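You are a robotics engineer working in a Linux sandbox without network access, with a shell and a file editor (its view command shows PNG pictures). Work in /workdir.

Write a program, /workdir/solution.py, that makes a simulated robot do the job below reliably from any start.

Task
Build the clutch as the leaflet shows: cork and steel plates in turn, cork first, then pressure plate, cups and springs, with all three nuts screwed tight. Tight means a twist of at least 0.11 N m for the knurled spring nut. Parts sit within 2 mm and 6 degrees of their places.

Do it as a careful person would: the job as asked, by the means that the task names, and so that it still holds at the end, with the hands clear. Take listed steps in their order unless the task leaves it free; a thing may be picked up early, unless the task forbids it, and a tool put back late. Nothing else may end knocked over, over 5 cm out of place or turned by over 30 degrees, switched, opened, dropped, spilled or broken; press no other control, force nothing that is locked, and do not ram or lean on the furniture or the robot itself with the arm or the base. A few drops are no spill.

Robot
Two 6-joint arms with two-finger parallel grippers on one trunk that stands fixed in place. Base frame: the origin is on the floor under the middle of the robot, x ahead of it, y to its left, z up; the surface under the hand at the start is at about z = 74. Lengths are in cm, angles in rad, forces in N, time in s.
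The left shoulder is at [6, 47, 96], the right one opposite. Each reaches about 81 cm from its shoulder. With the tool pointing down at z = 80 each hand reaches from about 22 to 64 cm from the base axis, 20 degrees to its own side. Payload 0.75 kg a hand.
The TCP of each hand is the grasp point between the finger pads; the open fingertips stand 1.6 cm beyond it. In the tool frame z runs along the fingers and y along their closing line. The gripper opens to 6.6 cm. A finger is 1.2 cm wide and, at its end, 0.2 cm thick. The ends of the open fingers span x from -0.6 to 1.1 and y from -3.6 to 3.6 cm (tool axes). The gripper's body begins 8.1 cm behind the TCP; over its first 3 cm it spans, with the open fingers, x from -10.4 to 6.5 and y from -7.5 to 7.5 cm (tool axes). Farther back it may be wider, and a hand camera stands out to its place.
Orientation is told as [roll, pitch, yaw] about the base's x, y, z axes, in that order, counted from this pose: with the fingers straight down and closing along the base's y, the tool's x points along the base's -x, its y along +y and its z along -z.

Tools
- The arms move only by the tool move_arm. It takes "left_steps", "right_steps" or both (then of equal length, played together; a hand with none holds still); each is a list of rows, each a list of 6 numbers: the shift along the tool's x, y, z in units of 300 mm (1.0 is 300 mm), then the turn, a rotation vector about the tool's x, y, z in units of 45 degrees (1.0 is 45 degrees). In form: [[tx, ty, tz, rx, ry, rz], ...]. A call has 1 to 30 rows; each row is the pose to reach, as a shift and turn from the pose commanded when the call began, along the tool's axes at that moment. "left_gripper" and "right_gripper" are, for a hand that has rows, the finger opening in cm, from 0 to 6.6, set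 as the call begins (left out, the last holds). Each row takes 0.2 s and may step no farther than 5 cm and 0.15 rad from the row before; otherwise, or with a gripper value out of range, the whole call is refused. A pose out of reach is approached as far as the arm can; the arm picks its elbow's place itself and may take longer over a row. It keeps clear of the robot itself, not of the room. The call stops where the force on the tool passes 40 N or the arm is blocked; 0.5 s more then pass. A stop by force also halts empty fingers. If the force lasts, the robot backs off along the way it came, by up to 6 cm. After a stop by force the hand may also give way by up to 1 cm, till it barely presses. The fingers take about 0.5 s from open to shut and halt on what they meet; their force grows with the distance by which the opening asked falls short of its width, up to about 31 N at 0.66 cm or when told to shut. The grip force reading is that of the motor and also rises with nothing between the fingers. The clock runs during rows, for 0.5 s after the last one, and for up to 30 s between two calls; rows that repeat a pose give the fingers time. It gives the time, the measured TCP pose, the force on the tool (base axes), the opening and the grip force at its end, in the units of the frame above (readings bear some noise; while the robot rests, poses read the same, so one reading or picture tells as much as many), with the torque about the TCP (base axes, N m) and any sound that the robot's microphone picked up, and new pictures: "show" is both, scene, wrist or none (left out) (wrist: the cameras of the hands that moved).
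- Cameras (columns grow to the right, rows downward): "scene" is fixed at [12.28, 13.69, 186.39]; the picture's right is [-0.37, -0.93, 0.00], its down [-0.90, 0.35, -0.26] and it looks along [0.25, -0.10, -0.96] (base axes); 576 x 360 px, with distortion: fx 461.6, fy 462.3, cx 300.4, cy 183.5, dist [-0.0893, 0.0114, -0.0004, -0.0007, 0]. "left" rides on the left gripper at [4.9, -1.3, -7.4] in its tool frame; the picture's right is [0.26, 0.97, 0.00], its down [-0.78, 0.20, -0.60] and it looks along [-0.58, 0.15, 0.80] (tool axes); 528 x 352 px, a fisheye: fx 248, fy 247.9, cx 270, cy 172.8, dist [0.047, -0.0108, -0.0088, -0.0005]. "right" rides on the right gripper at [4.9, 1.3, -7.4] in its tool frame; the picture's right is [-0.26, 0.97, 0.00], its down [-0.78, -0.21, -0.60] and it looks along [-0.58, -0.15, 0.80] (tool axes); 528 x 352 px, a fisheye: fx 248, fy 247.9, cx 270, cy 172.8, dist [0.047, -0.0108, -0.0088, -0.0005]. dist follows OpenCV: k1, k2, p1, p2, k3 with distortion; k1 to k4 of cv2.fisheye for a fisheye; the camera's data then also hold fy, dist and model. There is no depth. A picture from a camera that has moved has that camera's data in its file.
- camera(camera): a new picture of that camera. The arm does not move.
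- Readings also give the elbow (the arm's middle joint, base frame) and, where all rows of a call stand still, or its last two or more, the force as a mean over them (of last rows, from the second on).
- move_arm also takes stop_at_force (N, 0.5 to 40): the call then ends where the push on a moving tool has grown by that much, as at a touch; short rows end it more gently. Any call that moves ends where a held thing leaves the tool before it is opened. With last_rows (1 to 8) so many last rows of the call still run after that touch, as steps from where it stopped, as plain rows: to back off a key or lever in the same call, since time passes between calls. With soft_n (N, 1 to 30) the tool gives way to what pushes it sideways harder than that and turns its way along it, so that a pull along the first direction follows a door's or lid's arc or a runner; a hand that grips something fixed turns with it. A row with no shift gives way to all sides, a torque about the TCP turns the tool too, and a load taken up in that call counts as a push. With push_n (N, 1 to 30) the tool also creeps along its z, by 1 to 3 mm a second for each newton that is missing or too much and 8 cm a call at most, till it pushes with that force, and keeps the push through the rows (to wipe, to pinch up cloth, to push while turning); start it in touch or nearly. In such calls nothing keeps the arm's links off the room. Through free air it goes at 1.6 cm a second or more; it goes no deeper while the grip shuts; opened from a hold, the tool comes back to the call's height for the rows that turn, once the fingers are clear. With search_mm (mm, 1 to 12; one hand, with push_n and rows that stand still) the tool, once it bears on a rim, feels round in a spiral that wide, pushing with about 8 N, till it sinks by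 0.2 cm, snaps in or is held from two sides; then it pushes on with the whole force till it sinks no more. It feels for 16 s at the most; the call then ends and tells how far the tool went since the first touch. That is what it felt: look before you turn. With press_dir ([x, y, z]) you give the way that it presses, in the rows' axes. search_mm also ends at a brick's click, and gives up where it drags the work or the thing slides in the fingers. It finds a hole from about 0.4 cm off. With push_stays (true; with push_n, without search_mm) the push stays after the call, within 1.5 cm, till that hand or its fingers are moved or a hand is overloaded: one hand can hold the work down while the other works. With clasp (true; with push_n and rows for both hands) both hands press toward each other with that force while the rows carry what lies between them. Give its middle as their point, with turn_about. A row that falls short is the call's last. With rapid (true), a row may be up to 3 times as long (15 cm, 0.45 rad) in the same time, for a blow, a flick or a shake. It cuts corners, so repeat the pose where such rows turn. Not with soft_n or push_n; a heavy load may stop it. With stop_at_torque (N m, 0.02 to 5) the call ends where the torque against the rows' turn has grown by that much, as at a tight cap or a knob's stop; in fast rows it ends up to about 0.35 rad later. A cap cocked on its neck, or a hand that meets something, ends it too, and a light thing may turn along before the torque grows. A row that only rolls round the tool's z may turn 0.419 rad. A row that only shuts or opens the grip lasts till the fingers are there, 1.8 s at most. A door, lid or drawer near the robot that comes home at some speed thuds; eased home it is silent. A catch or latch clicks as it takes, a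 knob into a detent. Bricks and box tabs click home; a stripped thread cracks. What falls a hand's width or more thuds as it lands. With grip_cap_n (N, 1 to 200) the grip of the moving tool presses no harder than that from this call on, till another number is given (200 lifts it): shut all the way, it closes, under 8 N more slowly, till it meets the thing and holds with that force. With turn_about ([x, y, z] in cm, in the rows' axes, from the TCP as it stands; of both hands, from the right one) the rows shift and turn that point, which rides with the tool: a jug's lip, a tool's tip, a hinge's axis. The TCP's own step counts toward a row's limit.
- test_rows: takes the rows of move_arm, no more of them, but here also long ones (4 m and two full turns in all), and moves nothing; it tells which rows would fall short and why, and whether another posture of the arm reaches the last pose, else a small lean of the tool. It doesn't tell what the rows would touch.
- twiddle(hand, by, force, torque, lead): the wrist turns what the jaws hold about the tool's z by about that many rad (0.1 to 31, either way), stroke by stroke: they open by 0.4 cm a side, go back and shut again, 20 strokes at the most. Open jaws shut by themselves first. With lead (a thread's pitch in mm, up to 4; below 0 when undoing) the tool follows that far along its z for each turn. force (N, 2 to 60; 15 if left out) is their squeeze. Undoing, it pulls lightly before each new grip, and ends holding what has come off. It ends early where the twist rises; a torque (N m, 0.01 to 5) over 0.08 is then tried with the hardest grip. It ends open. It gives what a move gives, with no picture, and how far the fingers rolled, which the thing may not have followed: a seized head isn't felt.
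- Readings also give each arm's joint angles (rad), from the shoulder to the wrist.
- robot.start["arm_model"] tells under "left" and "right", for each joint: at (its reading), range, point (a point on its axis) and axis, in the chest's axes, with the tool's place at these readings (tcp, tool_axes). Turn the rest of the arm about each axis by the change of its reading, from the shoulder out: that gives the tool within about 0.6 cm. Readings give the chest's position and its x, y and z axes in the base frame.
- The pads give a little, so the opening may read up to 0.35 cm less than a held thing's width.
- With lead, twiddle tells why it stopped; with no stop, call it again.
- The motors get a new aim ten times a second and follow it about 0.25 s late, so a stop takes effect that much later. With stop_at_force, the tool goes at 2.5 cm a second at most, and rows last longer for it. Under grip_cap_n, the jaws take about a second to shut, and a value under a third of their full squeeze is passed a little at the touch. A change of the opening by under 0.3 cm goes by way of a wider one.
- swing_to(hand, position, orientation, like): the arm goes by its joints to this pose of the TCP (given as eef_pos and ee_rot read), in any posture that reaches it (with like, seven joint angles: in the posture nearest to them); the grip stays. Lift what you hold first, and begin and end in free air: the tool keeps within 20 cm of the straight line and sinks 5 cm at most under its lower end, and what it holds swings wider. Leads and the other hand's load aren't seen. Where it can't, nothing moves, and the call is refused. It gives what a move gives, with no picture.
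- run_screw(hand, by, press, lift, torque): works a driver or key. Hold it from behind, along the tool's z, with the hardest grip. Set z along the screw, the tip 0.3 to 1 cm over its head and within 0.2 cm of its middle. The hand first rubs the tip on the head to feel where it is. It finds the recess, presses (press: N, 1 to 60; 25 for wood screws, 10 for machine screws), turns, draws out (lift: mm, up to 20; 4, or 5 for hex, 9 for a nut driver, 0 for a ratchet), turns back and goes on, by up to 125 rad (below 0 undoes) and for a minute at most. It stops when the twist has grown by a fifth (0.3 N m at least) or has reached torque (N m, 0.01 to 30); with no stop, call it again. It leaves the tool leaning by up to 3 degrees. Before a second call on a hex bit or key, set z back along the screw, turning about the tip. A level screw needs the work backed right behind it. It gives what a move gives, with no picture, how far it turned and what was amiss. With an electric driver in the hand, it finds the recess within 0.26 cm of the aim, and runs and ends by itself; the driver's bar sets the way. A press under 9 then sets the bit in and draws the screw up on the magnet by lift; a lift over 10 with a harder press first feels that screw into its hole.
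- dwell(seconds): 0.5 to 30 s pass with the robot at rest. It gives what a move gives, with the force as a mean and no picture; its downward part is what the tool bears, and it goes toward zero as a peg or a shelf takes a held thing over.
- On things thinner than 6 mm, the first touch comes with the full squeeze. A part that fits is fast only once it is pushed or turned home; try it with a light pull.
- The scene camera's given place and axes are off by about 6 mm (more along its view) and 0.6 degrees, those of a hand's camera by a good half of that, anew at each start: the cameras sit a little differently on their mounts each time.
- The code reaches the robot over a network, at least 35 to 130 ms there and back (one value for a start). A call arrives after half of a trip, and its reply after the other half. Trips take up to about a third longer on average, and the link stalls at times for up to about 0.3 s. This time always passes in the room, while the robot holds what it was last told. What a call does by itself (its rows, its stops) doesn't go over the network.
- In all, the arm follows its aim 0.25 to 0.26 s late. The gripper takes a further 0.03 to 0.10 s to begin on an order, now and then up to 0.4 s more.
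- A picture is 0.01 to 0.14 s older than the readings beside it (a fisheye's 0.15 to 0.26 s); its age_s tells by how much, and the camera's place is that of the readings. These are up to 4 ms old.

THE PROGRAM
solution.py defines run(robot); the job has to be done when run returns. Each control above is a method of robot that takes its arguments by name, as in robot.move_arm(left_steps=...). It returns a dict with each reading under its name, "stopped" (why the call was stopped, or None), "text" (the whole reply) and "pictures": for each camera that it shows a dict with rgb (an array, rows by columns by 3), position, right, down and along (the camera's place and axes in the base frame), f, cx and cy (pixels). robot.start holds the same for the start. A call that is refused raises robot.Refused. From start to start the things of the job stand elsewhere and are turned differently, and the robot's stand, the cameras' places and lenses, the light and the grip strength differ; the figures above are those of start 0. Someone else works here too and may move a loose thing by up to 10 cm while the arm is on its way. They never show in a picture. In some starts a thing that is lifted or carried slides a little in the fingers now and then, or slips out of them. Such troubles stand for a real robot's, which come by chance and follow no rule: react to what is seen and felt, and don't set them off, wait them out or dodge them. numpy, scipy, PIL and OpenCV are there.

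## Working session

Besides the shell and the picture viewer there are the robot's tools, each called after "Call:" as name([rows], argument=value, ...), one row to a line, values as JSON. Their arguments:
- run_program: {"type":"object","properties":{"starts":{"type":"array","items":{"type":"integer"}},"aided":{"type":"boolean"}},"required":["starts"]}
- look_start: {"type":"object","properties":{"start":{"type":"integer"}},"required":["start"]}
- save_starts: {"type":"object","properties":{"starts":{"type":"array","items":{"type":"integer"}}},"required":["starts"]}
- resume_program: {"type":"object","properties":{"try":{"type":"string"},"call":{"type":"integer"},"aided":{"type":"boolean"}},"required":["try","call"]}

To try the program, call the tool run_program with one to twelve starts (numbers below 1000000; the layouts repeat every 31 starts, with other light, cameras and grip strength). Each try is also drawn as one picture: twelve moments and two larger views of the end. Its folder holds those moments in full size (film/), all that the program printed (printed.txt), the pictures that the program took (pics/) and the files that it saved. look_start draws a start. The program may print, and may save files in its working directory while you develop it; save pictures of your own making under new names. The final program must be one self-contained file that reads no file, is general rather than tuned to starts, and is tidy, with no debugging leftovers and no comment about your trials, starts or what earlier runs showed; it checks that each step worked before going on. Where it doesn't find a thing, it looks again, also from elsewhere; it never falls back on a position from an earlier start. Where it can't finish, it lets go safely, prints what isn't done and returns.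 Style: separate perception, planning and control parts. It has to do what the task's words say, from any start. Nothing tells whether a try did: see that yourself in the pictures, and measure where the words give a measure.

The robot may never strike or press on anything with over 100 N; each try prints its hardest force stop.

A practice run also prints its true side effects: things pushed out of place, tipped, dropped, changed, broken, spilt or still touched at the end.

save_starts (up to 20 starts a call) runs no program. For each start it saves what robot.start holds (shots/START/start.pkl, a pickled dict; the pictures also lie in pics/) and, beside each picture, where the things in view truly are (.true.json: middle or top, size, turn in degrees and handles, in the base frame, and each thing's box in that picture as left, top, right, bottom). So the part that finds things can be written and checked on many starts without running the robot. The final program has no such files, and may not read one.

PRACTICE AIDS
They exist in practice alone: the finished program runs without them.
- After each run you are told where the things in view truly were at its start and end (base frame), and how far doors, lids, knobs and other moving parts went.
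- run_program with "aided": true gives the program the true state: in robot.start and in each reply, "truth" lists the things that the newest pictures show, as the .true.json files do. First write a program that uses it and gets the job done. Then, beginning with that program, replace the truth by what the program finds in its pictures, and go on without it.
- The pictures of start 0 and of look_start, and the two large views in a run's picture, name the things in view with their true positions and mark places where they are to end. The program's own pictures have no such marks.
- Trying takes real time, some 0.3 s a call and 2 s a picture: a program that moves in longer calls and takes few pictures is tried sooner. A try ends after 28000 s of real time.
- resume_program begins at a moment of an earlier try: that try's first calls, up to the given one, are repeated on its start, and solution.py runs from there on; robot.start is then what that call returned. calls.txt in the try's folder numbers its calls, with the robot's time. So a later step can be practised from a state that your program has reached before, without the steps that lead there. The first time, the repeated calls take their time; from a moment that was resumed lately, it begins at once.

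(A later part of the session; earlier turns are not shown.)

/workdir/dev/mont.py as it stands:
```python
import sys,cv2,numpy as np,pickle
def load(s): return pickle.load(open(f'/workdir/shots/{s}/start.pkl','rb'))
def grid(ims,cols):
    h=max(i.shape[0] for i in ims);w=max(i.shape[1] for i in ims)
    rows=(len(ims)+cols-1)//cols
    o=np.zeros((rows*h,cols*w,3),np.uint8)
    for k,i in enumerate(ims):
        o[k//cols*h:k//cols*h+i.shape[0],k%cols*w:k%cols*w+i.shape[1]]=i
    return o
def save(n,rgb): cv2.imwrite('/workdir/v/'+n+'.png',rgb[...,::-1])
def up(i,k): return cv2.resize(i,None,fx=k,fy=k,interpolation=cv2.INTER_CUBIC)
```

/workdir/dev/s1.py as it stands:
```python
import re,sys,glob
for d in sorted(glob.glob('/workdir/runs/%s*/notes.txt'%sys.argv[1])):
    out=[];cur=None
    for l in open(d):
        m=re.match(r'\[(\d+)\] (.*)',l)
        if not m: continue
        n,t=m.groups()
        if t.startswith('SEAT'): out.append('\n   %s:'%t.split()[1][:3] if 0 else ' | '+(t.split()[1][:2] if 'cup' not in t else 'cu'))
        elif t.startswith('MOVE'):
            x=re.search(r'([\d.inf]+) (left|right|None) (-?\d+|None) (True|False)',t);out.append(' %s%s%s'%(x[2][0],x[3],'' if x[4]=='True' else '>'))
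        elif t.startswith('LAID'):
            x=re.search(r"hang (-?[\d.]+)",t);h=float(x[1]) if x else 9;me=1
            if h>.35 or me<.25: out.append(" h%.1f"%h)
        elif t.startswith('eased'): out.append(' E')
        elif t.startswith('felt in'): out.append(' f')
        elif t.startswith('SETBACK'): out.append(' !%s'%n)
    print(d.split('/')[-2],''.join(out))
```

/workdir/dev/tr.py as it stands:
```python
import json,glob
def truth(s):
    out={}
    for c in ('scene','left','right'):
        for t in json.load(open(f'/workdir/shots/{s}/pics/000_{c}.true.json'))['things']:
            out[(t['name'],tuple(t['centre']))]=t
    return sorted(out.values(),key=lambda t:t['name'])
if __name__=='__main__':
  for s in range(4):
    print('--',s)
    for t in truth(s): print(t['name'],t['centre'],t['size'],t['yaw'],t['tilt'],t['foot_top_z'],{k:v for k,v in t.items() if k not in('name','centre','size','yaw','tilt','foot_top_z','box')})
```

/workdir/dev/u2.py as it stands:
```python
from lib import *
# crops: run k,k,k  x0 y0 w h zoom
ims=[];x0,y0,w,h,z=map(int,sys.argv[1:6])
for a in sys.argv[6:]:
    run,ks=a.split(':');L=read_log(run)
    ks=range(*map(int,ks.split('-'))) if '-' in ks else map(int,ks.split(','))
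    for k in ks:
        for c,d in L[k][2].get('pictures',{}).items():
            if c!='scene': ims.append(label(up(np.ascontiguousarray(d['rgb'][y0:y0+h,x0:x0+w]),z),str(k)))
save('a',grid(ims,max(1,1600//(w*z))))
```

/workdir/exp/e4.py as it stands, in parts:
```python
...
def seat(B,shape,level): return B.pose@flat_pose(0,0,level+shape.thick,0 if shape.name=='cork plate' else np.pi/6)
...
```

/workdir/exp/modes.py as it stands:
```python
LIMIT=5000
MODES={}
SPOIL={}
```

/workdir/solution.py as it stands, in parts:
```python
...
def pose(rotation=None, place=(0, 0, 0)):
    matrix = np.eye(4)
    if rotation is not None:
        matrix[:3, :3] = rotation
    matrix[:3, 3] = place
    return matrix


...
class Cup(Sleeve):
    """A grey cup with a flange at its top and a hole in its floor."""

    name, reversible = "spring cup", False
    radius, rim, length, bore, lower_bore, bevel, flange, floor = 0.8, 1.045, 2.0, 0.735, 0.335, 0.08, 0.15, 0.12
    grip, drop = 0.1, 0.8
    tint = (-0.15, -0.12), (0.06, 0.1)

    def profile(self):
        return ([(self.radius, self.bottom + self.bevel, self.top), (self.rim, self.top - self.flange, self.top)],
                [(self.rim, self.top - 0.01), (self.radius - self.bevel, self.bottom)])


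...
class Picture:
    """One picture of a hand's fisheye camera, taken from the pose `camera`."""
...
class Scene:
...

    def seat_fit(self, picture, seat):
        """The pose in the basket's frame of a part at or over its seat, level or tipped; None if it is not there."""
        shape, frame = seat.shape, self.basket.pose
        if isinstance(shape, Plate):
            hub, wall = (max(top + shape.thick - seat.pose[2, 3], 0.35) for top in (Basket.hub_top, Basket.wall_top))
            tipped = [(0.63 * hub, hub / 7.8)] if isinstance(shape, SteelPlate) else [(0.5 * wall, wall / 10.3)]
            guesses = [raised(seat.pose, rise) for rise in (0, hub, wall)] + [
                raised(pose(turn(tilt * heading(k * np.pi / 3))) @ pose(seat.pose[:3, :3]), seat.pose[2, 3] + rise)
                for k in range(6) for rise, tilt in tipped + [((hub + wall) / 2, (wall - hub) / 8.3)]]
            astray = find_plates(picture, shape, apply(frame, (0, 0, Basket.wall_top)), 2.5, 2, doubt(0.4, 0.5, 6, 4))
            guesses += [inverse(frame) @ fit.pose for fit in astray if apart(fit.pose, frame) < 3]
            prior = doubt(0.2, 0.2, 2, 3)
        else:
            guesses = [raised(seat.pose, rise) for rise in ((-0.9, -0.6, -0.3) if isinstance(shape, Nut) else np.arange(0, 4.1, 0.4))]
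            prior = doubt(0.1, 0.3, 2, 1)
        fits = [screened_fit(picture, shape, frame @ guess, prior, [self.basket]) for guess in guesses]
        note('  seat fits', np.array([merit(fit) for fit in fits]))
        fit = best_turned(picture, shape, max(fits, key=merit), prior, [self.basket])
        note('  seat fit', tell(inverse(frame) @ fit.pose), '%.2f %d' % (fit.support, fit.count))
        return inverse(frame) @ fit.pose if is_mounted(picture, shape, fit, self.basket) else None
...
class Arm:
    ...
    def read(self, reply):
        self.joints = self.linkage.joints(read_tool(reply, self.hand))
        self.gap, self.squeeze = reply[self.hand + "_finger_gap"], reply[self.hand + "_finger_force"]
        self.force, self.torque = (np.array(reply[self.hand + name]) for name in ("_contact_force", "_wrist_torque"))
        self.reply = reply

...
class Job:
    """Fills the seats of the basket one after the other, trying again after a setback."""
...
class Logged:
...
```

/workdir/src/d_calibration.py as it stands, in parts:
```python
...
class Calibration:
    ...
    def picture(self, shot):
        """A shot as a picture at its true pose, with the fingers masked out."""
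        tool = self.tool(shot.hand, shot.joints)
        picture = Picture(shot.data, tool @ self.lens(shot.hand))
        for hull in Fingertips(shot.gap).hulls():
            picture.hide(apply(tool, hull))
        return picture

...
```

```bash
cd /workdir/dev; python3 u2.py 130 0 264 200 2 031_start322:307,310,311,312,314,327; cd ..; tac runs/031_start326/notes.txt | sed '/SEAT spring/q' | tac | grep -v "edge " | cut -c1-200 | head -70; sed -n 625,701p runs/031_start316/notes.txt | cut -c1-220
```

```text
[382] SEAT spring sim 892 real 1539
[382] MOVE spring inf None None True [63.77  5.86 75.45] yaw 0.0 lean 0.2
[382] MAKE ROOM ('left', array([-1.88,  1.88,  0.  ]))
[383]   basket 0.52 229 [51.49 13.54 73.99] yaw -90.5 lean 0.4 ('TRUE', [51.5, 14.0, 78.3], -90.0, 0)
[388] haul 0.00 of 0.00 [0. 0. 0.] 0.027471836976651582 [1.8, -1.7, 0.1] 1.12
[389] STOPPED stopped in row 7 (left hand): the held thing left the tool; the commanded pose is now the measured one
[390] SETBACK a part slipped out of the fingers
[392] basket [51.38 13.5  74.33] yaw -90.3 lean 0.7 0.540101276602129
[392] MOVE spring inf None None True [63.77  5.86 75.45] yaw 0.0 lean 0.2
[392] MAKE ROOM ('left', array([-1.77,  1.23,  0.  ]))
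[393]   basket 0.56 196 [51.49 13.54 73.98] yaw -90.7 lean 0.3 ('TRUE', [51.5, 14.0, 78.3], -90.0, 0)
[397] haul 0.00 of 0.00 [0. 0. 0.] -0.0025574240300742447 [0.9, 0.5, -0.6] 0.54
[398] haul 0.67 of 1.50 [-0.49  0.46  0.08] -0.0025574240300742447 [18.7, -12.1, -6.0] 0.54
[399] haul 2.06 of 2.99 [-1.56  1.35  0.16] -0.0025574240300742447 [20.3, -12.5, -5.5] 0.54
[403] basket [50.25 14.58 74.3 ] yaw -84.4 lean 0.4 0.5106469756343274
[403] MOVE spring inf None None True [63.77  5.86 75.45] yaw 0.0 lean 0.2
[403] MAKE ROOM None
[403] SETBACK the spring cannot be taken from where it seems to lie
[411] suspect spring 0.08 [63.8   4.78 75.4 ] yaw 0.0 lean 0.0
[412] identify spring [63.65  5.98 75.47] yaw -0.0 lean 0.1 0.62 100 ('TRUE', [63.7, 6.5, 75.5], -176.0, 0)
[412]    there spring 0.62 0.54 0.93
[414] identify spring [63.68  5.98 75.53] yaw -0.0 lean 0.1 0.59 100 ('TRUE', [63.7, 6.5, 75.5], -176.0, 0)
[414]    there spring 0.59 0.47 0.97
[414] identify spring [63.62  5.84 75.44] yaw -0.0 lean 0.1 0.57 100 ('TRUE', [63.7, 6.5, 75.5], -176.0, 0)
[414]    there spring 0.57 0.48 0.87
[414]    there spring 0.62 0.53 0.93
[414]    there spring 0.60 0.48 0.97
[414]    there spring 0.56 0.49 0.87
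[414] MOVE spring inf None None True [63.65  5.98 75.47] yaw -0.0 lean 0.1
[414] MAKE ROOM None
[414] SETBACK the spring cannot be taken from where it seems to lie
[424] suspect spring 0.07 [63.8   4.78 75.4 ] yaw 0.0 lean 0.0
[425] identify spring [63.71  5.98 75.44] yaw -0.0 lean 0.2 0.65 100 ('TRUE', [63.7, 6.5, 75.5], -176.0, 0)
[425]    there spring 0.65 0.57 0.95
[427] identify spring [63.68  6.05 75.49] yaw -0.0 lean 0.1 0.59 100 ('TRUE', [63.7, 6.5, 75.5], -176.0, 0)
[427]    there spring 0.59 0.49 0.97
[427] identify spring [63.63  5.82 75.45] yaw -0.0 lean 0.1 0.59 100 ('TRUE', [63.7, 6.5, 75.5], -176.0, 0)
[427]    there spring 0.59 0.53 0.83
[427]    there spring 0.65 0.57 0.95
[427]    there spring 0.58 0.51 0.97
[427]    there spring 0.58 0.51 0.83
[427] MOVE spring inf None None True [63.71  5.98 75.44] yaw -0.0 lean 0.2
[427] MAKE ROOM None
[427] SETBACK the spring cannot be taken from where it seems to lie
[437] suspect spring 0.04 [63.8   4.78 75.4 ] yaw 0.0 lean 0.0
[438] identify spring [63.62  5.82 75.45] yaw 0.0 lean 0.2 0.60 100 ('TRUE', [63.7, 6.5, 75.5], -176.0, 0)
[438]    there spring 0.60 0.53 0.82
[440] identify spring [63.73  5.98 75.5 ] yaw -0.0 lean 0.1 0.53 100 ('TRUE', [63.7, 6.5, 75.5], -176.0, 0)
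[440]    there spring 0.53 0.42 0.96
[440] identify spring [63.62  5.8  75.44] yaw -0.0 lean 0.1 0.53 100 ('TRUE', [63.7, 6.5, 75.5], -176.0, 0)
[440]    there spring 0.53 0.45 0.84
[440]    there spring 0.60 0.52 0.82
[440]    there spring 0.54 0.44 0.96
[440]    there spring 0.53 0.47 0.84
[440] MOVE spring inf None None True [63.73  5.98 75.5 ] yaw -0.0 lean 0.1
[440] MAKE ROOM None
[440] SETBACK the spring cannot be taken from where it seems to lie
[450] suspect spring 0.06 [63.8   4.78 75.4 ] yaw 0.0 lean 0.0
[451] identify spring [63.61  5.83 75.43] yaw -0.0 lean 0.3 0.51 100 ('TRUE', [63.7, 6.5, 75.5], -176.0, 0)
[451]    there spring 0.51 0.45 0.75
[453] identify spring [63.71  5.96 75.49] yaw -0.0 lean 0.1 0.65 100 ('TRUE', [63.7, 6.5, 75.5], -176.0, 0)
[453]    there spring 0.65 0.57 0.96
[453] identify spring [63.65  5.82 75.43] yaw -0.0 lean 0.1 0.57 100 ('TRUE', [63.7, 6.5, 75.5], -176.0, 0)
[453]    there spring 0.57 0.50 0.83
[453]    there spring 0.51 0.44 0.75
[453]    there spring 0.65 0.57 0.96
[453]    there spring 0.58 0.51 0.83
[453] MOVE spring inf None None True [63.71  5.96 75.49] yaw -0.0 lean 0.1
[453] MAKE ROOM None
[453] SETBACK the spring cannot be taken from where it seems to lie
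[358] SEAT spring sim 840 real 1415
[358] MOVE spring 8.78 left 66 True [52.01 30.87 74.53] yaw 83.6 lean 90.1
[359] sight spring [52.04 30.88 74.56] yaw 82.5 lean 90.2 0.29 66 [0.03 0.01 0.03] ('TRUE', [52.1, 31.2, 74.6], -6.0, 90)
[359]    there spring 0.29 0.13 0.83
[360] sight spring [52.05 30.86 74.62] yaw 84.7 lean 90.2 0.32 64 [ 0.01 -0.02  0.06] ('TRUE', [52.1, 31.2, 74.6], -6.0, 90)
[360]    there spring 0.32 0.21 0.77
[361]     edge -0.74 [0.02 0.04 0.03 0.  ]
[362]     edge -0.36 [-0.12  0.05  0.11 -0.  ]
[363]     edge 0.00 [ 0.03 -0.04 -0.08 -0.  ]
[364]     edge -0.52 [-0.22  0.06 -0.21  0.  ]
[365]     edge -0.29 [-0.08 -0.04 -0.18 -0.  ]
[366]     edge -0.21 [-0.12 -0.03 -0.19 -0.  ]
[367]     edge -0.19 [-0.11 -0.04 -0.2   0.  ]
[368] gap 1.11 of 1.24 [-0.06  0.01 -0.24  0.  ]
[369] held [ 0.06  0.01 -0.18  0.25 -1.28 -0.56] 0.37 42 gap 1.11 [52.21 30.87 79.17] yaw -109.2 lean 88.9 ('TRUE', [52.2, 31.2, 79.0], -77.0, 89)
[371] held [ 0.02 -0.    0.    0.02 -0.13 -0.04] 0.36 41 gap 1.11 [45.45 16.96 87.38] yaw 45.4 lean 0.2 ('TRUE', [45.6, 17.3, 87.4], 60.0, 1)
[371]   basket 0.32 131 [46.96 18.46 73.91] yaw -89.2 lean 0.6 ('TRUE', [46.5, 19.0, 78.3], -90.0, 0)
[371]   in basket [ 1.66 -1.06 13.43] yaw 135.2 lean 0.2
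[373]     edge -0.83 [ 0.03 -0.09  0.23  0.  ]
[373] held [ 0.01 -0.   -0.    0.02 -0.03 -0.05] 0.34 41 gap 1.11 [45.4  16.87 84.51] yaw 45.1 lean 0.3 ('TRUE', [45.5, 17.3, 84.5], 60.0, 1)
[373]   basket 0.40 217 [46.46 18.95 73.96] yaw -89.8 lean 0.2 ('TRUE', [46.5, 19.0, 78.3], -90.0, 0)
[373]   in basket [ 2.1  -1.08 10.54] yaw 134.9 lean 0.5
[374]     edge 0.00 [ 0.04  0.02 -0.26 -0.  ]
[374] lined [ 0.04  0.02 -0.   -0.  ]
[375]     edge -1.57 [-0.15  0.08 -0.95  0.  ]
[376] felt in [-0.26 -0.42 -0.64 -0.01]
[377]     edge -0.48 [-0.36 -0.38 -0.08 -0.01]
[378]     edge -0.18 [-0.32  0.03  0.12  0.01]
[378] lowered [-0.32  0.03  0.06  0.01]
[379]     edge -0.04 [-0.3   0.05 -0.04  0.01]
[379] held [ 0.57  0.03 -0.1  -0.31  1.11  0.65] 0.35 48 gap 1.13 [45.48 16.86 82.32] yaw 44.7 lean 2.9 ('TRUE', [46.1, 17.7, 82.9], 67.0, 17)
[379]   basket 0.26 261 [46.43 18.87 73.88] yaw -89.8 lean 1.0 ('TRUE', [46.5, 19.0, 78.3], -90.0, 0)
[379]   in basket [ 2.11 -1.    8.35] yaw 134.5 lean 2.9
[380]     edge 0.00 [ 0.23 -0.05 -0.12 -0.01]
[381]     edge 0.00 [ 0.07 -0.04 -0.02 -0.  ]
[381] lined [ 0.07 -0.04  0.29 -0.  ]
[382]     edge -0.78 [-0.03 -0.01 -0.65 -0.01]
[383]     edge -0.68 [-0.1   0.12 -0.68  0.  ]
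[384] felt in [ 0.23  0.2  -0.6   0.  ]
[385]     edge -0.45 [ 0.07  0.04 -0.57  0.  ]
[386]     edge -0.54 [-0.08  0.17 -0.57  0.  ]
[387] held [-0.2  -0.04 -0.04  0.03  1.04 -0.06] 0.31 45 gap 1.12 [45.25 17.05 84.19] yaw 45.2 lean 1.2 ('TRUE', [45.9, 18.0, 84.8], 76.0, 30)
[388]     edge -1.44 [ 0.02  0.03 -0.45  0.  ]
[388] held [-0.03 -0.01  0.03  0.01 -0.05 -0.03] 0.22 45 gap 1.12 [45.42 17.16 83.21] yaw 45.2 lean 0.9 ('TRUE', [46.0, 18.1, 83.8], 76.0, 31)
[388]   basket 0.32 248 [46.43 18.95 73.89] yaw -89.6 lean 1.6 ('TRUE', [46.5, 19.0, 78.3], -90.0, 0)
[388]   in basket [ 1.82 -1.05  9.25] yaw 134.9 lean 0.8
[388] lined [-0.01  0.01 -0.47  0.  ]
[389]     edge -1.45 [ 0.02  0.07 -0.6   0.  ]
[390]     edge -0.72 [ 0.09  0.34 -0.47  0.01]
[391] felt in [-0.13 -0.   -0.37  0.  ]
[392]     edge -0.28 [-0.27  0.02 -0.04  0.  ]
[393]     edge -0.14 [-0.39  0.03 -0.03  0.01]
[393] lowered [-0.39  0.03 -0.03  0.01]
[394] opened 1.70 from 1.14
[395]   basket 0.27 180 [46.42 18.69 74.07] yaw -89.9 lean 0.6 ('TRUE', [46.5, 19.0, 78.3], -90.0, 0)
[395]   seat fits [0.13 0.16 0.17 0.12 0.12 0.21 0.18 0.22 0.09 0.08 0.08]
[395]   seat fit [ 1.87 -1.01  8.88] yaw -0.0 lean 3.3 0.29 76
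[395]    fill 0.22
[395] LAID spring not seen
[396]   basket 0.59 331 [46.44 18.65 73.94] yaw -89.9 lean 0.0 ('TRUE', [46.5, 19.0, 78.3], -90.0, 0)
[396]   seat fits [0.19 0.18 0.14 0.11 0.12 0.17 0.16 0.07 0.06 0.05 0.04]
[396]   seat fit [ 1.88 -1.05  6.29] yaw -0.0 lean 0.4 0.27 64
[396]    fill 0.20
[396] LAID spring not seen
[397]   basket 0.50 307 [46.47 18.71 73.96] yaw -90.2 lean 0.0 ('TRUE', [46.5, 19.0, 78.3], -90.0, 0)
[397]   seat fits [0.16 0.17 0.19 0.1  0.12 0.17 0.25 0.25 0.16 0.17 0.1 ]
[397]   seat fit [ 1.8  -0.92  8.7 ] yaw -0.0 lean 3.0 0.32 100
[397]    fill 0.43
[397] LAID spring hang 2.61 [ 1.8  -0.92  8.7 ] yaw -0.0 lean 3.0 want [ 1.83 -1.06  6.15] yaw 0.0 lean 0.0 ('TRUE', [46.9, 18.2, 82.3], 42.0, 59) ('TRUE', [46.5, 19.0, 78.3], -90.0, 0)
[398]   basket 0.56 268 [46.5  18.67 73.99] yaw -90.0 lean 0.3 ('TRUE', [46.5, 19.0, 78.3], -90.0, 0)
[400]     edge -0.84 [0.07 0.   0.23 0.  ]
[402] eased twist 0 [-0.24 -0.36  0.8   0.  ]
[404]   basket 0.56 238 [46.38 18.68 73.9 ] yaw -90.1 lean 0.1 ('TRUE', [46.5, 19.0, 78.3], -90.0, 0)
[404]   seat fits [0.21 0.2  0.21 0.1  0.09 0.15 0.13 0.1  0.07 0.08 0.08]
[404]   seat fit [ 1.87 -1.06  6.3 ] yaw -0.0 lean 1.2 0.29 64
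[404]    fill 0.54
[404] LAID spring hang 0.17 [ 1.87 -1.06  6.3 ] yaw -0.0 lean 1.2 want [ 1.83 -1.06  6.15] yaw 0.0 lean 0.0 ('TRUE', [46.9, 18.2, 82.3], 42.0, 59) ('TRUE', [46.5, 19.0, 78.3], -90.0, 0)
```

View /workdir/v/a.png

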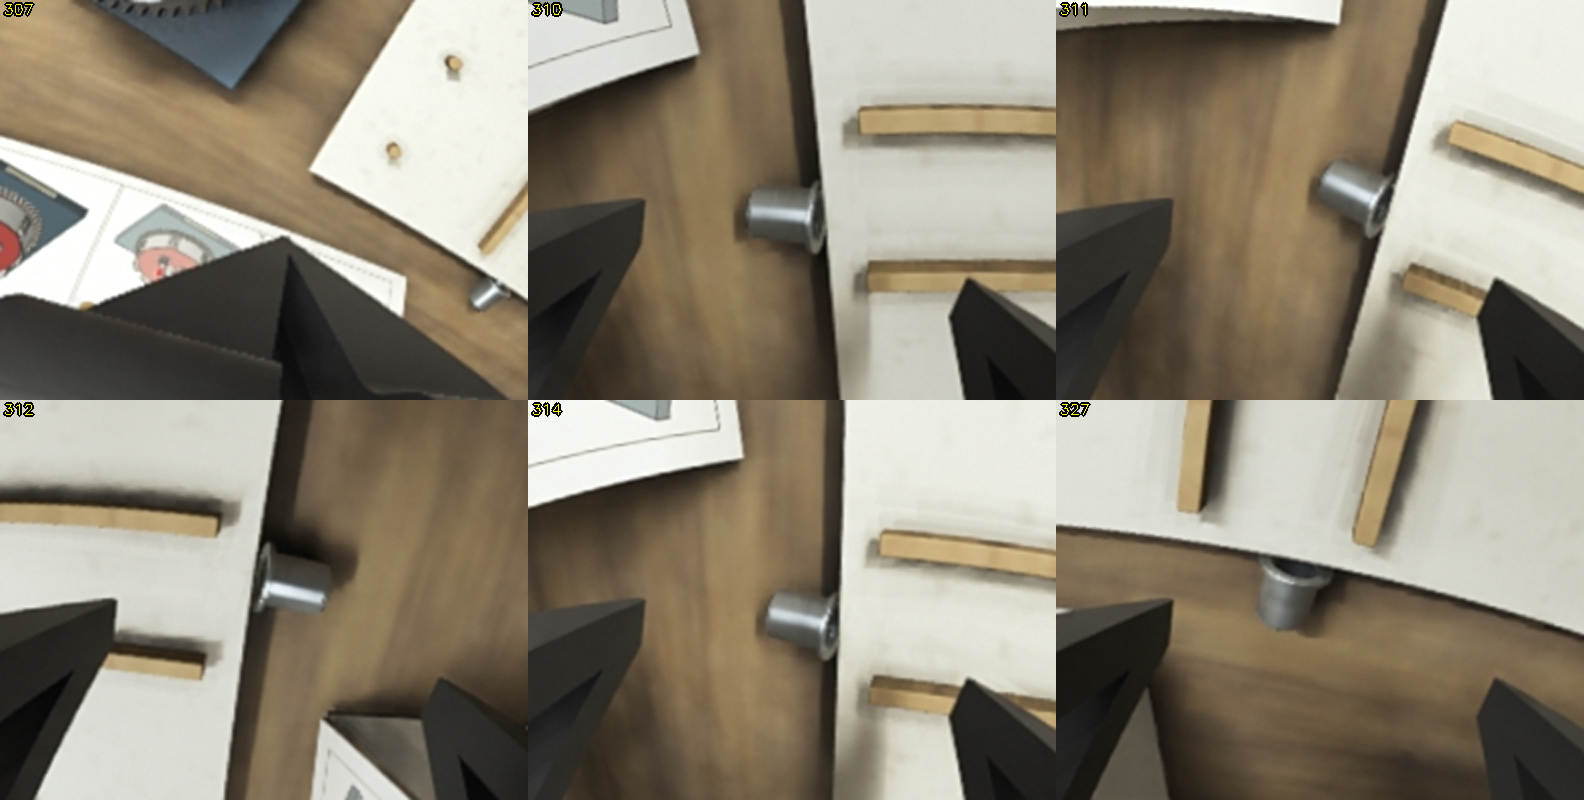

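```bash
cd /workdir/dev; python3 u2.py 130 0 264 200 2 031_start316:373,379,388,395,396,397,398,404,358; cp ../v/a.png ../v/b.png; python3 u2.py 0 0 528 352 1 031_start326:383,392,412,413,414,425; cat p1.py p3.py
```

```text
from lib import *
from tr import truth
import time
def scene_of(s):
    S=pickle.load(open('/workdir/shots/%d/start.pkl'%s,'rb'));sc=Scene(S);T=truth(s);cal=sc.calibration
    for h in SIDES:
        assert sc.spot_tray(Shot(h,cal.linkage[h].joints(read_tool(S,h)),S[h+'_finger_gap'],S['pictures'][h]))
    C=np.array([t['centre'] for t in T if t['name']=='cork plate']).mean(0);tl=sc.trays['left'].pose
    d=np.r_[C[:2]-tl[:2,3],0]
    for t in sc.trays.values(): t.pose=shifted(t.pose,d)
    for h in SIDES: cal.errors[h][:9]*=0
    sc.leaflet=Thing(Leaflet(),sc.middle()@flat_pose(18.5,0,0))
    for t in T:
        if 'basket' in t['name']: sc.basket=Thing(Basket(),flat_pose(*t['centre'][:2],TABLE,t['yaw']*DEG));continue
        sh=KIND[t['name']]();z=t['foot_top_z']
        if isinstance(sh,Plate): P=flat_pose(*t['centre'][:2],(z[0]+sh.thick if t['tilt']<3 else t['centre'][2]-.4),(t['yaw']+{CorkPlate:0,SteelPlate:30,PressurePlate:-30}[type(sh)])*DEG)
        elif t['tilt']>45: P=flat_pose(*t['centre'][:2],sc.support(np.array(t['centre'])),t['yaw']*DEG)@sh.rests()[2]
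        else: P=flat_pose(*t['centre'])
        sc.parts.append(Thing(sh,P))

    return sc
def sim(s):
    sc=scene_of(s);pl=Planner(sc,Space(sc));out=[];t0=time.process_time()
    for seat in seats(Basket()):
        o=''
        if isinstance(seat.shape,Plate) and os.environ.get('SMALL'):
            sc.parts.remove(of_kind(sc.parts,seat.shape)[0]) if of_kind(sc.parts,seat.shape) else 0;sc.basket.shape.mounted.append(Thing(seat.shape,seat.pose));continue
        for k in range(6):
            known=of_kind(sc.parts,seat.shape)
            if not known: break
            if isinstance(seat.shape,SteelPlate):
                for lid in of_kind(sc.parts,PressurePlate):
                    if any(lid in sc.lying_on(p) for p in known): m=pl.aside(lid);o+='A(%.1f %s)'%(m.cost,m.place[:3,3].round(0));lid.pose=m.place
            free=[p for p in known if not sc.lying_on(p)]
            if not free:
                lid=sc.lying_on(known[0])[0];m=pl.aside(lid);o+='A(%.1f)'%m.cost
                if m.hand is None: sc.parts.remove(known[0]);break
                lid.pose=m.place;continue
            plan,part=min([(pl.to_seat(p,seat),p) for p in free],key=lambda o:o[0].cost)
            if not np.isfinite(plan.cost) and o.count('D')<3:
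                b=pl.in_the_way(part,seat)
                if b: m=pl.aside(b);o+='W(%s %.1f)'%(b.shape.name,m.cost);b.pose=m.place;continue
                d=pl.making_room(part)
                if d is not None:
                    h,T,d=d;sc.basket_dragged=sc.basket_dragged+d;o+='D%s%s%.0f'%(d[:2].round(1),h[0],180-lean_of(T)/DEG);sc.basket.pose=shifted(sc.basket.pose,d);continue
            if not np.isfinite(plan.cost): o+='NONE%s'%part.pose[:3,3].round(0);sc.parts.remove(part);break
            o+='%s%s%.0f:%.1f'%('~' if is_lying(part.pose) else '',plan.move.hand[0],plan.move.hold.lean/DEG,plan.cost)
            if plan.last: sc.parts.remove(part);break
            o+='>' if plan.move.place[2,3]>76.4 or isinstance(seat.shape,Sleeve) else '_>';part.pose=plan.move.place
        sc.basket.shape.mounted.append(Thing(seat.shape,seat.pose))
        if isinstance(seat.shape,Nut):
            h=pl.nut_hand(seat);o+=' [%s %.0f/%.0f %.1f]'%(h[0],180-lean_of(pl.nut_grip(h,seat))/DEG,180-lean_of(pl.nut_grip(h,seat,.65))/DEG,pl.nut_stroke(h,seat))
        out.append(seat.shape.name.split()[0 if isinstance(seat.shape,Plate) else -1][:2]+' '+o)
    print(s,sc.basket.pose[:2,3],'cpu %.0f'%(time.process_time()-t0),' | '.join(out),flush=True)
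if __name__=='__main__':
    for s in sys.argv[1:]: sim(int(s))
from p1 import *
def why(s,x,y):
    sc=scene_of(s);sp=Space(sc);pl=Planner(sc,sp);part=min(sc.parts,key=lambda p:np.hypot(p.pose[0,3]-x,p.pose[1,3]-y))
    print(s,part.shape.name,tell(part.pose),'basket',tell(sc.basket.pose),'in basket',apply(inverse(sc.basket.pose),part.pose[:3,3]),'leaf',apply(inverse(sc.leaflet.pose),part.pose[:3,3]))
    for h in SIDES:
        for hold in (end_holds if os.environ.get("END") else holds)(part.shape):
            R=[]
            for t in turns(part.shape):
                tool=part.pose@t@hold.tool
                if np.isfinite(pl.reach_cost(h,tool)):
                    P=apply(tool,HAND_BODY);g=sp.gaps(P,[part]);R.append((g.min(),sp.gaps(apply(tool,finger_points(hold.width+ROOM)),[part]).min(),*HAND_BODY[g.argmin()],*P[g.argmin()]))
            if R: print('  ',h,'%.0f'%(hold.lean/DEG),len(R),np.array(max(R,key=lambda r:min(r[0]-.7,r[1]+.35))))
for a in sys.argv[1:]: why(*map(int,a.split(',')))
```

View /workdir/v/b.png

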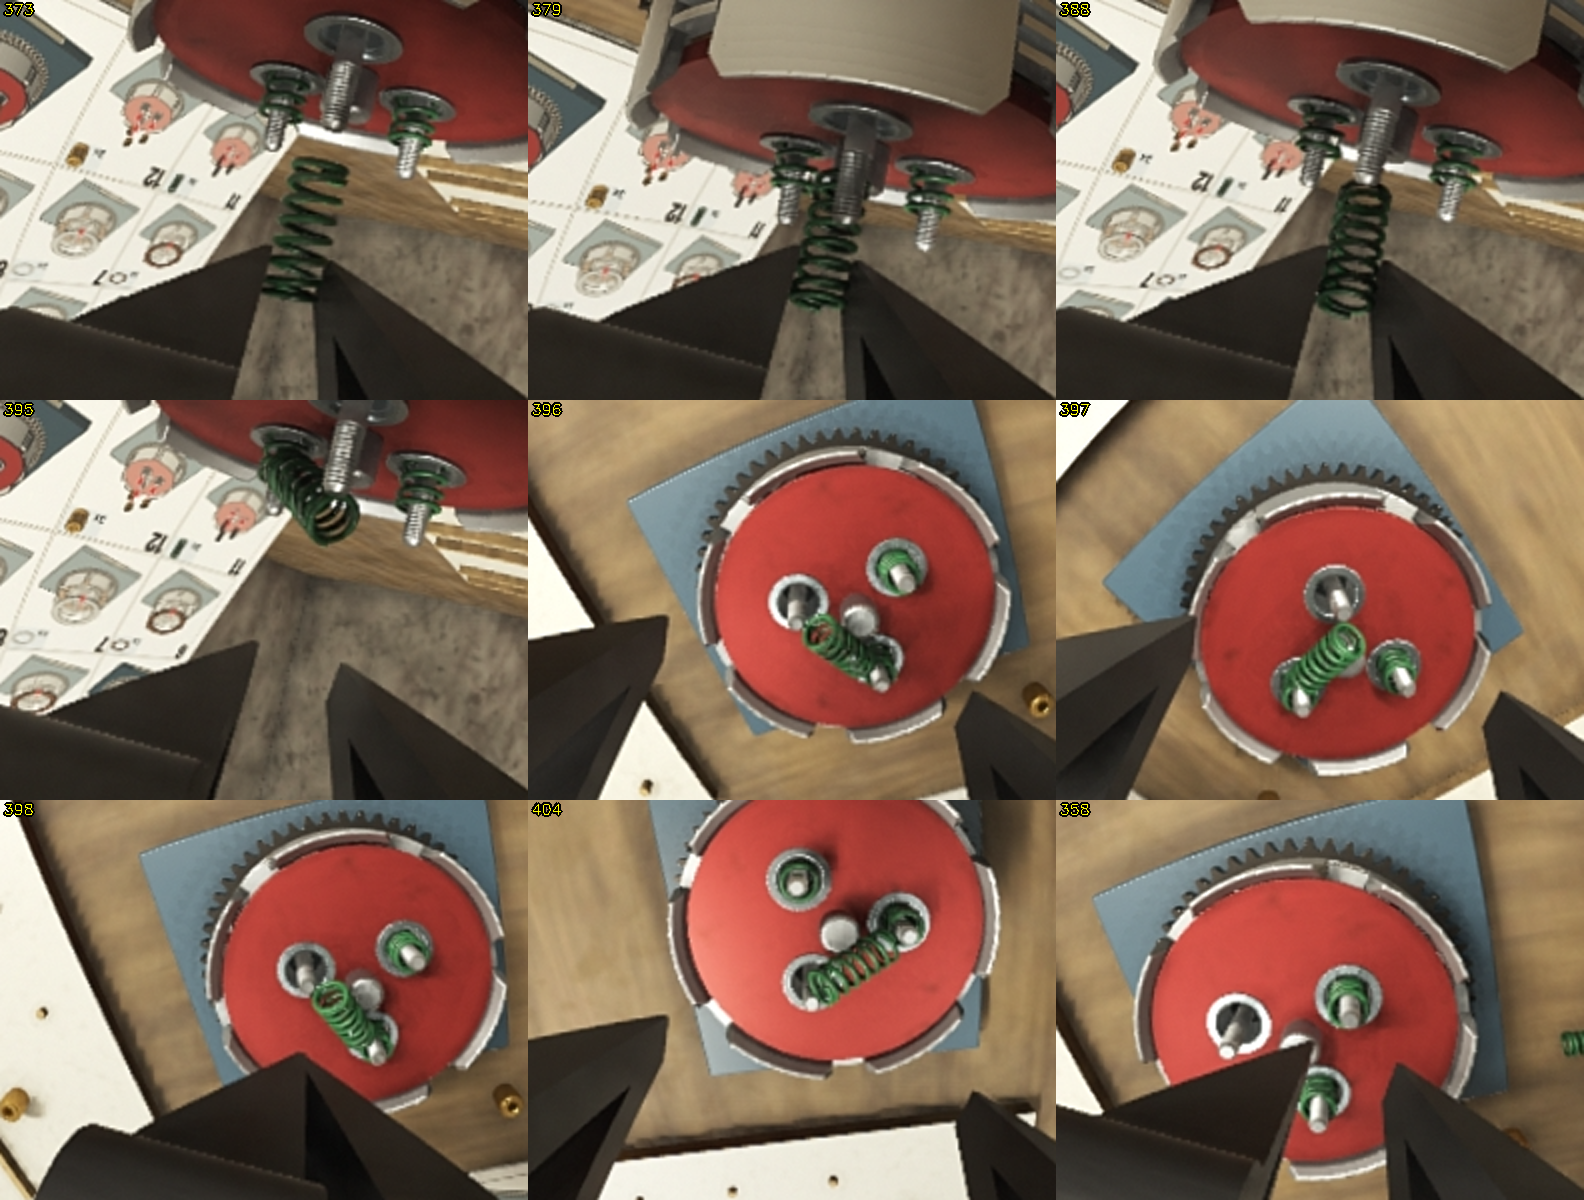

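View /workdir/v/a.png

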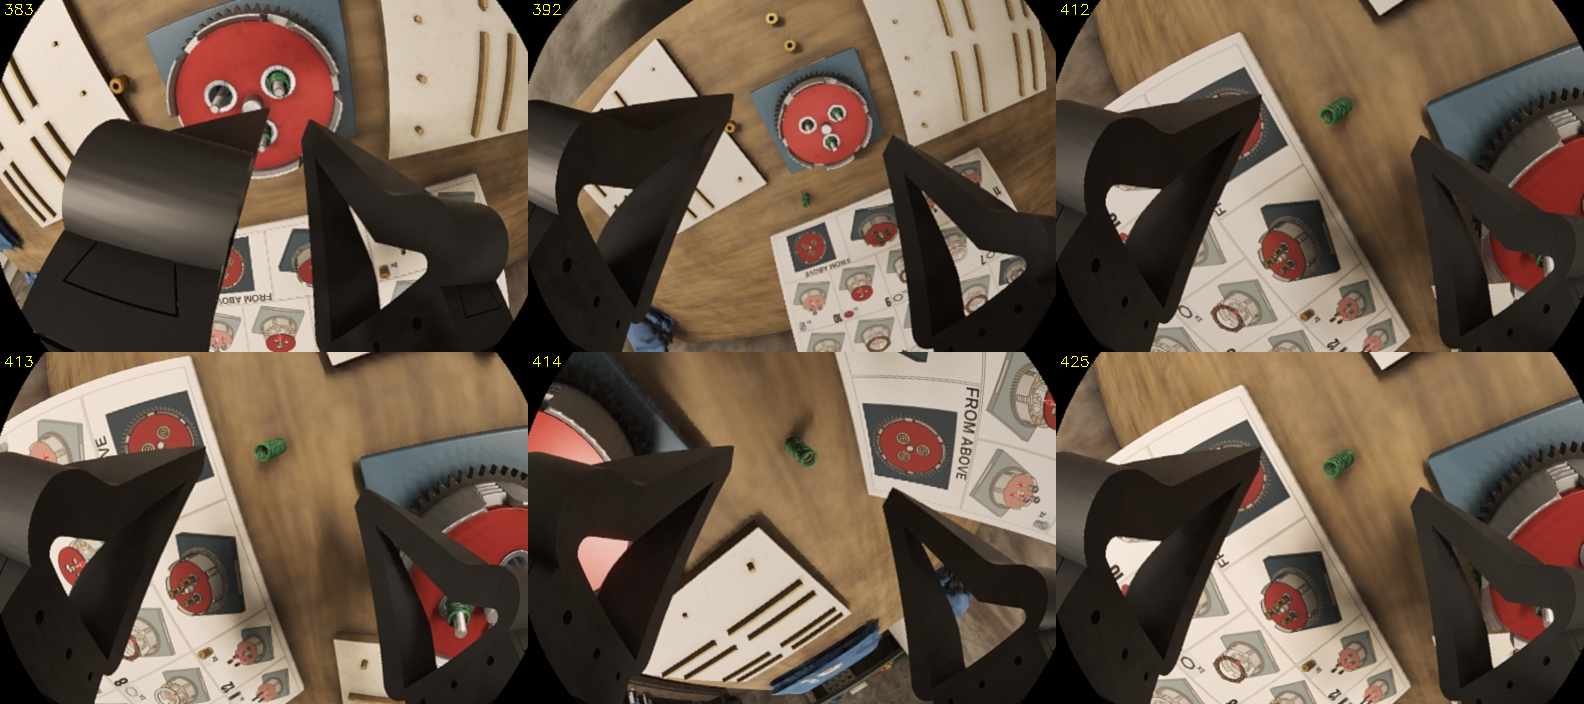

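```bash
cd /workdir/dev; cat rp.py; sed -n 80,120p lib.py; (python3 rp.py 031_start326 381 402 > /tmp/rp326.txt 2>&1 &) ; timeout 500 python3 rp.py 031_start316 358 394 395 396 403 | tail -3; cat /tmp/rp326.txt | tail -3
```

```text
"""replay a run's own solution.py against its log; pickles the Job at the given call numbers: rp.py RUN n1 n2 ..."""
import sys,os,pickle,types
run=sys.argv[1];marks=sorted(map(int,sys.argv[2:]));D='/workdir/runs/'+run
os.makedirs('/tmp/rp/'+run,exist_ok=True);os.chdir('/tmp/rp/'+run)
f=open(D+'/log.pkl','rb')
class Refused(Exception): pass
class Done(BaseException): pass
m=types.ModuleType('sol');sys.modules['sol']=m;exec(compile(open(D+'/solution.py').read(),'sol','exec'),m.__dict__)
if os.path.exists(D+'/modes.txt'): m.MODES={m.START:open(D+'/modes.txt').read()}
m.LIMIT=1e9
jobs=[];init=m.Job.__init__
def I(s,r): init(s,r);jobs.append(s)
m.Job.__init__=I
class P(pickle.Pickler):
    def persistent_id(s,o): return 'robot' if isinstance(o,(m.Logged,R)) else None
class R:
    Refused=Refused
    def __init__(s): s.start=pickle.load(f)[2];s.n=0
    def __getattr__(s,name):
        if name.startswith('_'): raise AttributeError(name)
        def call(**kw):
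            if s.n in marks:
                P(open('job_%d.pkl'%s.n,'wb')).dump(jobs[0]);print('saved',s.n)
                if s.n==marks[-1]: raise Done
            s.n+=1;n,k,r=pickle.load(f)
            assert n==name and k.keys()==kw.keys(),(s.n,'diverged')
            if isinstance(r,str): raise Refused(r)
            return r
        return call
try: m.run(R())
except Done: pass
    p=sorted(glob.glob('/workdir/runs/%s/state_*.pkl'%run),key=lambda p:int(p.split('_')[-1][:-4]))[0]
    sc,shots=_U(open(p,'rb')).load()[1][:2];L=read_log(run)[:27]
    return sc,shots,all_truth(L)
def saved(run,k=0): return _U(open(sorted(glob.glob('/workdir/runs/%s/state_*.pkl'%run),key=lambda p:int(p.split('_')[-1][:-4]))[k],'rb')).load()[1]

def note(*a): pass
def tell(T): return '%s yaw %.1f lean %.1f' % (T[:3, 3].round(2), yaw_of(T) / DEG, lean_of(T) / DEG)
def true_near(*a): return ''
def in_tool(a, b): return np.r_[b[:3, 3] - a[:3, 3], turn_vector(b[:3, :3] @ a[:3, :3].T) / DEG]
class _J(pickle.Unpickler):
    def persistent_load(s,i): return None
    def find_class(s,m,n): return globals()[n] if m=='sol' else super().find_class(m,n)
def job_at(run,n): return _J(open('/tmp/rp/%s/job_%d.pkl'%(run,n),'rb')).load()
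def shot_at(L,cal,k):
    r=L[k][2];h=[h for h in SIDES if h in r.get('pictures',{})][0]
    return Shot(h,cal.linkage[h].joints(read_tool(r,h)),r[h+'_finger_gap'],r['pictures'][h])
saved 395
saved 396
saved 403
```

```bash
cd /workdir/dev; cat /tmp/rp326.txt; sed -n 60,146p ../src/d_calibration.py; cat > rp2.py <<'E'
"""replay a run and dump every sleeve judgement (identify/refit/seat_fit) -> /tmp/rp/RUN/calls.pkl ; also jobs at each SEAT"""
import sys,os,pickle,types
run=sys.argv[1];D='/workdir/runs/'+run
os.makedirs('/tmp/rp/'+run,exist_ok=True);os.chdir('/tmp/rp/'+run)
f=open(D+'/log.pkl','rb')
class Refused(Exception): pass
m=types.ModuleType('sol');sys.modules['sol']=m;exec(compile(open(D+'/solution.py').read(),'sol','exec'),m.__dict__)
m.LIMIT=1e9;m.MODES={};m.SPOIL={}
jobs=[];init=m.Job.__init__;REC=[]
def I(s,r): init(s,r);jobs.append(s)
m.Job.__init__=I
pinit=m.Picture.__init__
def PI(s,data,camera): pinit(s,data,camera);s.key=data.get('key')
m.Picture.__init__=PI
def hook(name):
    old=getattr(m.Scene,name)
    def new(s,picture,*a):
        pre=(s.basket.pose.copy(),[(p.shape.name,p.pose.copy()) for p in s.basket.shape.mounted],{h:t.pose.copy() for h,t in s.trays.items()},[(p.shape.name,p.pose.copy()) for p in s.parts],s.leaflet.pose.copy())
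        arg=(a[0].name,a[1].copy()) if name=='identify' else (a[0].shape.name,a[0].pose.copy())
        r=old(s,picture,*a)
        REC.append(dict(kind=name,key=picture.key,camera=picture.camera,free=m.np.packbits(picture.free),name=arg[0],guess=arg[1],result=r,scene=pre))
        return r
    setattr(m.Scene,name,new)
for n in('identify','refit','seat_fit'): hook(n)
class P(pickle.Pickler):
    def persistent_id(s,o): return 'robot' if isinstance(o,(m.Logged,R)) else None
fill=m.Job.fill
def F(s,seat):
    if seat.shape.name=='spring cup' and seat.stud==0: P(open('job_0.pkl','wb')).dump(s)
    return fill(s,seat)
m.Job.fill=F
class R:
    Refused=Refused
    def __init__(s): s.start=pickle.load(f)[2];s.n=0
    def __getattr__(s,name):
        if name.startswith('_'): raise AttributeError(name)
        def call(**kw):
            s.n+=1;n,k,r=pickle.load(f)
            assert n==name and k.keys()==kw.keys(),(s.n,'diverged')
            if isinstance(r,str): raise Refused(r)
            for h,d in r.get('pictures',{}).items(): d['key']=(s.n,h)
            return r
        return call
m.Logged.__getattr__=(lambda old:lambda s,n:old(s,n))(m.Logged.__getattr__)
try: m.run(R())
except BaseException as e: print(run,repr(e))
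pickle.dump(REC,open('calls.pkl','wb'));os.remove('log.pkl');print(run,len(REC))
E
df -h /tmp | tail -1; (ls ../runs | grep "^031_" | xargs -P2 -n1 python3 rp2.py > /tmp/rp2.txt 2>&1 &)
```

```text
    def joints(self, hand, tool, least_elbow=0.0):
        """The joint readings at which a tool truly has this pose."""
        true = self.linkage[hand].joints(tool, least_elbow)
        return true - self.offsets(hand, true - self.offsets(hand, true))

    def picture(self, shot):
        """A shot as a picture at its true pose, with the fingers masked out."""
        tool = self.tool(shot.hand, shot.joints)
        picture = Picture(shot.data, tool @ self.lens(shot.hand))
        for hull in Fingertips(shot.gap).hulls():
            picture.hide(apply(tool, hull))
        return picture

    def learn_mount(self, shot):
        """Finds how the camera sits from the open fingertips in its picture, until one has shown them well."""
        mount = self.mount[shot.hand]
        if self.mount_support[shot.hand] > 0.7:
            return
        fit = find_fingertips(Picture(shot.data, mount), shot.gap)
        note('mount', shot.hand, fit.pose[:3, 3], '%.2f' % fit.support)
        if fit.support <= self.mount_support[shot.hand]:
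            return
        errors = step_between(mount, inverse(fit.pose) @ mount)
        answer = self.mount_answer(mount, np.eye(4))
        information = answer.T @ fit.information @ answer + np.diag(self.SPREADS[9:] ** -2)
        self.errors[shot.hand][9:] = self.prior[shot.hand][1][9:] = errors
        self.prior[shot.hand][0][9:, 9:] = information
        self.mount_support[shot.hand] = fit.support

    @staticmethod
    def mount_answer(camera, seen):
        axes = camera[:3, :3].T
        return np.c_[np.r_[(axes @ seen[:3, :3]).T, np.zeros((3, 3))], swings(axes, camera[:3, 3], seen)]

    def record(self, shot, picture, landmark, fit):
        covariance = np.linalg.inv(fit.information + doubt(5, 5, 10, 10))
        view = inverse(picture.camera) @ fit.pose
        self.sightings.append(Sighting(shot.hand, shot.joints, landmark, view, covariance))
        if len(self.sightings) > self.MOST_SIGHTINGS:
            self.sightings.pop(self.most_redundant())

    def most_redundant(self):
        joints = np.array([sighting.joints for sighting in self.sightings])
        same = np.array([[a.landmark is b.landmark and a.hand == b.hand for a in self.sightings]
                         for b in self.sightings])
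        distance = np.linalg.norm(joints[:, None] - joints[None], axis=2)
        return int(np.argmin(np.where(np.triu(same, 1), distance, np.inf).min(axis=1)))

    def linearised(self, sighting):
        """A sighting's miss, its weight, and how it answers the arm's errors and the landmark's place."""
        hand, joints, linkage = sighting.hand, sighting.joints, self.linkage[sighting.hand]
        true = joints + self.offsets(hand, joints)
        camera = linkage.forward(true) @ self.lens(hand)
        seen = camera @ sighting.view
        by_joints = swings(*linkage.axes(true), seen)
        by_arm = np.c_[by_joints, by_joints[:, self.SAGGING] * linkage.levers(joints),
                       self.mount_answer(camera, seen)]
        by_landmark = -np.eye(6)[:, [0, 1, 5]]
        weight = np.linalg.inv(sighting.covariance + self.JOINT_NOISE ** 2 * by_joints @ by_joints.T
                               + np.linalg.inv(doubt(0.03, 0.04, 0.08, 0.08)))
        return step_between(seen, sighting.landmark.pose), weight, np.c_[by_arm, by_landmark]

    def solve(self, rounds=2):
        landmarks = list({id(sighting.landmark): sighting.landmark for sighting in self.sightings}.values())
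        start = {hand: 15 * k for k, hand in enumerate(SIDES)}
        size = 30 + 3 * len(landmarks)
        for remaining in reversed(range(rounds)):
            information, pull = 1e-6 * np.eye(size), np.zeros(size)
            for hand, (prior, mean) in self.prior.items():
                span = slice(start[hand], start[hand] + 15)
                information[span, span] += prior
                pull[span] += prior @ (mean - self.errors[hand])
            for sighting in self.sightings:
                miss, weight, answer = self.linearised(sighting)
                weight = weight / (1 + miss @ weight @ miss / (20 * 3 ** remaining))
                columns = np.r_[start[sighting.hand] + np.arange(15),
                                30 + 3 * landmarks.index(sighting.landmark) + np.arange(3)]
                information[np.ix_(columns, columns)] += answer.T @ weight @ answer
                pull[columns] += answer.T @ weight @ miss
            step = np.linalg.solve(information, pull)
            for hand in SIDES:
                self.errors[hand] += step[start[hand]:start[hand] + 15]
            for landmark, (x, y, yaw) in zip(landmarks, step[30:].reshape(-1, 3)):
                landmark.pose = landmark.pose @ flat_pose(x, y, 0, yaw)


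/dev/vda        252G   16G   66G  20% /
```

```bash
cd /workdir; for b in 026 027 028 029; do python3 dev/s1.py $b | sed 's/|.*| pr[^|]*//' ; done | cut -c1-220
```

```text
029_start104  | cu l0 | cu l0 | cu l0 | sp l0 h0.7 h0.8 E | sp l0 h0.5 | sp l12 | nu l0 f | nu l0 f | nu l12 f
029_start107  | cu l22 | cu l12 | cu l-22 | sp l22 | sp l12 | sp l36 f | nu r12> l22 f | nu r22> l12 f | nu l22 f
029_start110  | co l30 !57 | st
029_start111  | co l0 f | st !66 l-15 | co l0 !110 h9.0 h9.0 h9.0 !117 l0 h2.5 h2.8 E h2.4 E h2.1 !159 l-15 !169 h2.4 E h2.1 E h2.1 !189 l30 f f f f !232 l0 h3.6 h3.4 E h2.4 E h2.2 !279 l-15 h3.5 h3.3 E h2.5 E h2.1 !317 
029_start201  | cu l0 | cu l0 | cu l12 f | sp l0 h0.6 | sp l12 | sp r22 | nu l12 f h9.0 | nu r22 !448 r22 f | nu l22 f
029_start205  | cu l22 | cu l12 | cu l22 | sp r22 | sp l12 | sp r36 h1.4 | nu r22 f | nu r12 f | nu r-62 f
029_start215  | cu l30 | cu l22 | cu NNone
029_start223  | cu l0 | cu l0 | cu l0 | sp l0 | sp l0 | sp l66 f f h9.0 h0.5 | nu l22 f | nu r22> l0 f | nu l0 f
029_start240  | cu l0 | cu l0 | cu l0 | sp l0 h0.5 | sp l0 h0.5 | sp l22 | nu l12 f | nu l22 f | nu l-30 f
029_start62  | cu l12 | cu l0 | cu l12 | sp l12 h0.4 | sp l0 h0.8 h1.5 E | sp l12 | nu l12 f | nu l-90> l-62 f | nu r90> r58 f !654 l12 f
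029_start65  | cu l22 | cu l12 | cu l30 | sp l22 | sp l12 | sp l22 | nu l30 f | nu l22 f | nu r90> r62 !768 r30 f !951
029_start69  | cu l0 | cu l22 | cu NNone l42 | sp l0 h0.4 | sp l36 f | sp r54> l0 h0.4 | nu l42 f | nu l48 !542 l0 f | nu r22> l0 f
```

```bash
cd /workdir/dev; cat /tmp/rp326.txt; ls /tmp/rp/031_start326; ps aux | grep "rp" | grep python | cut -c1-150; SMALL=1 python3 p1.py 16 | cut -c1-600; python3 p3.py 16,64,6
```

```text
Setback: a part slipped out of the fingers
saved 381
Setback: a part slipped out of the fingers
saved 402
job_381.pkl
job_402.pkl
log.pkl
notes.txt
agent    12647  0.0  0.0   3528  2384 ?        S    08:01   0:00 xargs -P2 -n1 python3 rp2.py
16 [47.95 16.05] cpu 41 cu l0:0.1 | cu l0:0.0 | cu l0:0.0 | sp l0:0.2 | sp l0:0.0 | sp D[-3.6  2.1]l0l36:1.2 | nu l0:0.0 [l 0/0 2.6] | nu  [l 0/0 2.6] | nu  [l 0/0 2.6]
16 spring [63.7  6.5 75.5] yaw 0.0 lean 0.0 basket [51.5 14.  74. ] yaw -90.0 lean 0.0 in basket [ 7.5 12.2  1.5] leaf [-3.37 -7.91  1.5 ]
   left -66 2 [ -2.72   0.09 -10.5   -2.3  -10.    58.33  20.39  71.28]
   left -62 3 [-2.64  0.11 -2.9   7.5  -8.   52.35 11.16 78.09]
   left -58 3 [ -2.08   0.15  -2.9    7.5  -11.    51.14  13.25  80.35]
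   left -54 4 [ -1.88   0.22  -2.9    7.5  -11.    51.29  13.    81.19]
   left -48 5 [-0.88  0.58 -2.9  -7.5  -9.5  53.53 14.   81.4 ]
   left -42 3 [ -0.94   1.24  -8.     2.3  -10.    54.84  17.24  79.39]
   left -36 2 [ -0.3    1.88 -10.5    2.3  -10.    54.02  18.67  79.34]
   left 36 3 [-0.76  2.01  6.6   0.97 -6.2  55.95 12.09 78.91]
   left 42 4 [-1.22  1.99  6.6  -2.9  -7.6  55.87 14.26 78.95]
   left 48 5 [-1.31  1.46  6.6   2.9  -6.2  53.91  9.4  76.89]
   left 54 4 [-1.52  0.87  6.6   2.9  -7.6  52.8   9.4  76.68]
   left 58 3 [-1.92  0.59  6.6  -2.9  -7.6  55.75 14.48 75.92]
   left 62 3 [-2.11  0.49  2.9  -7.5  -8.   52.49 10.92 78.62]
   left 66 2 [-2.48  0.43  2.9  -7.5  -8.   52.43 11.02 77.96]
```

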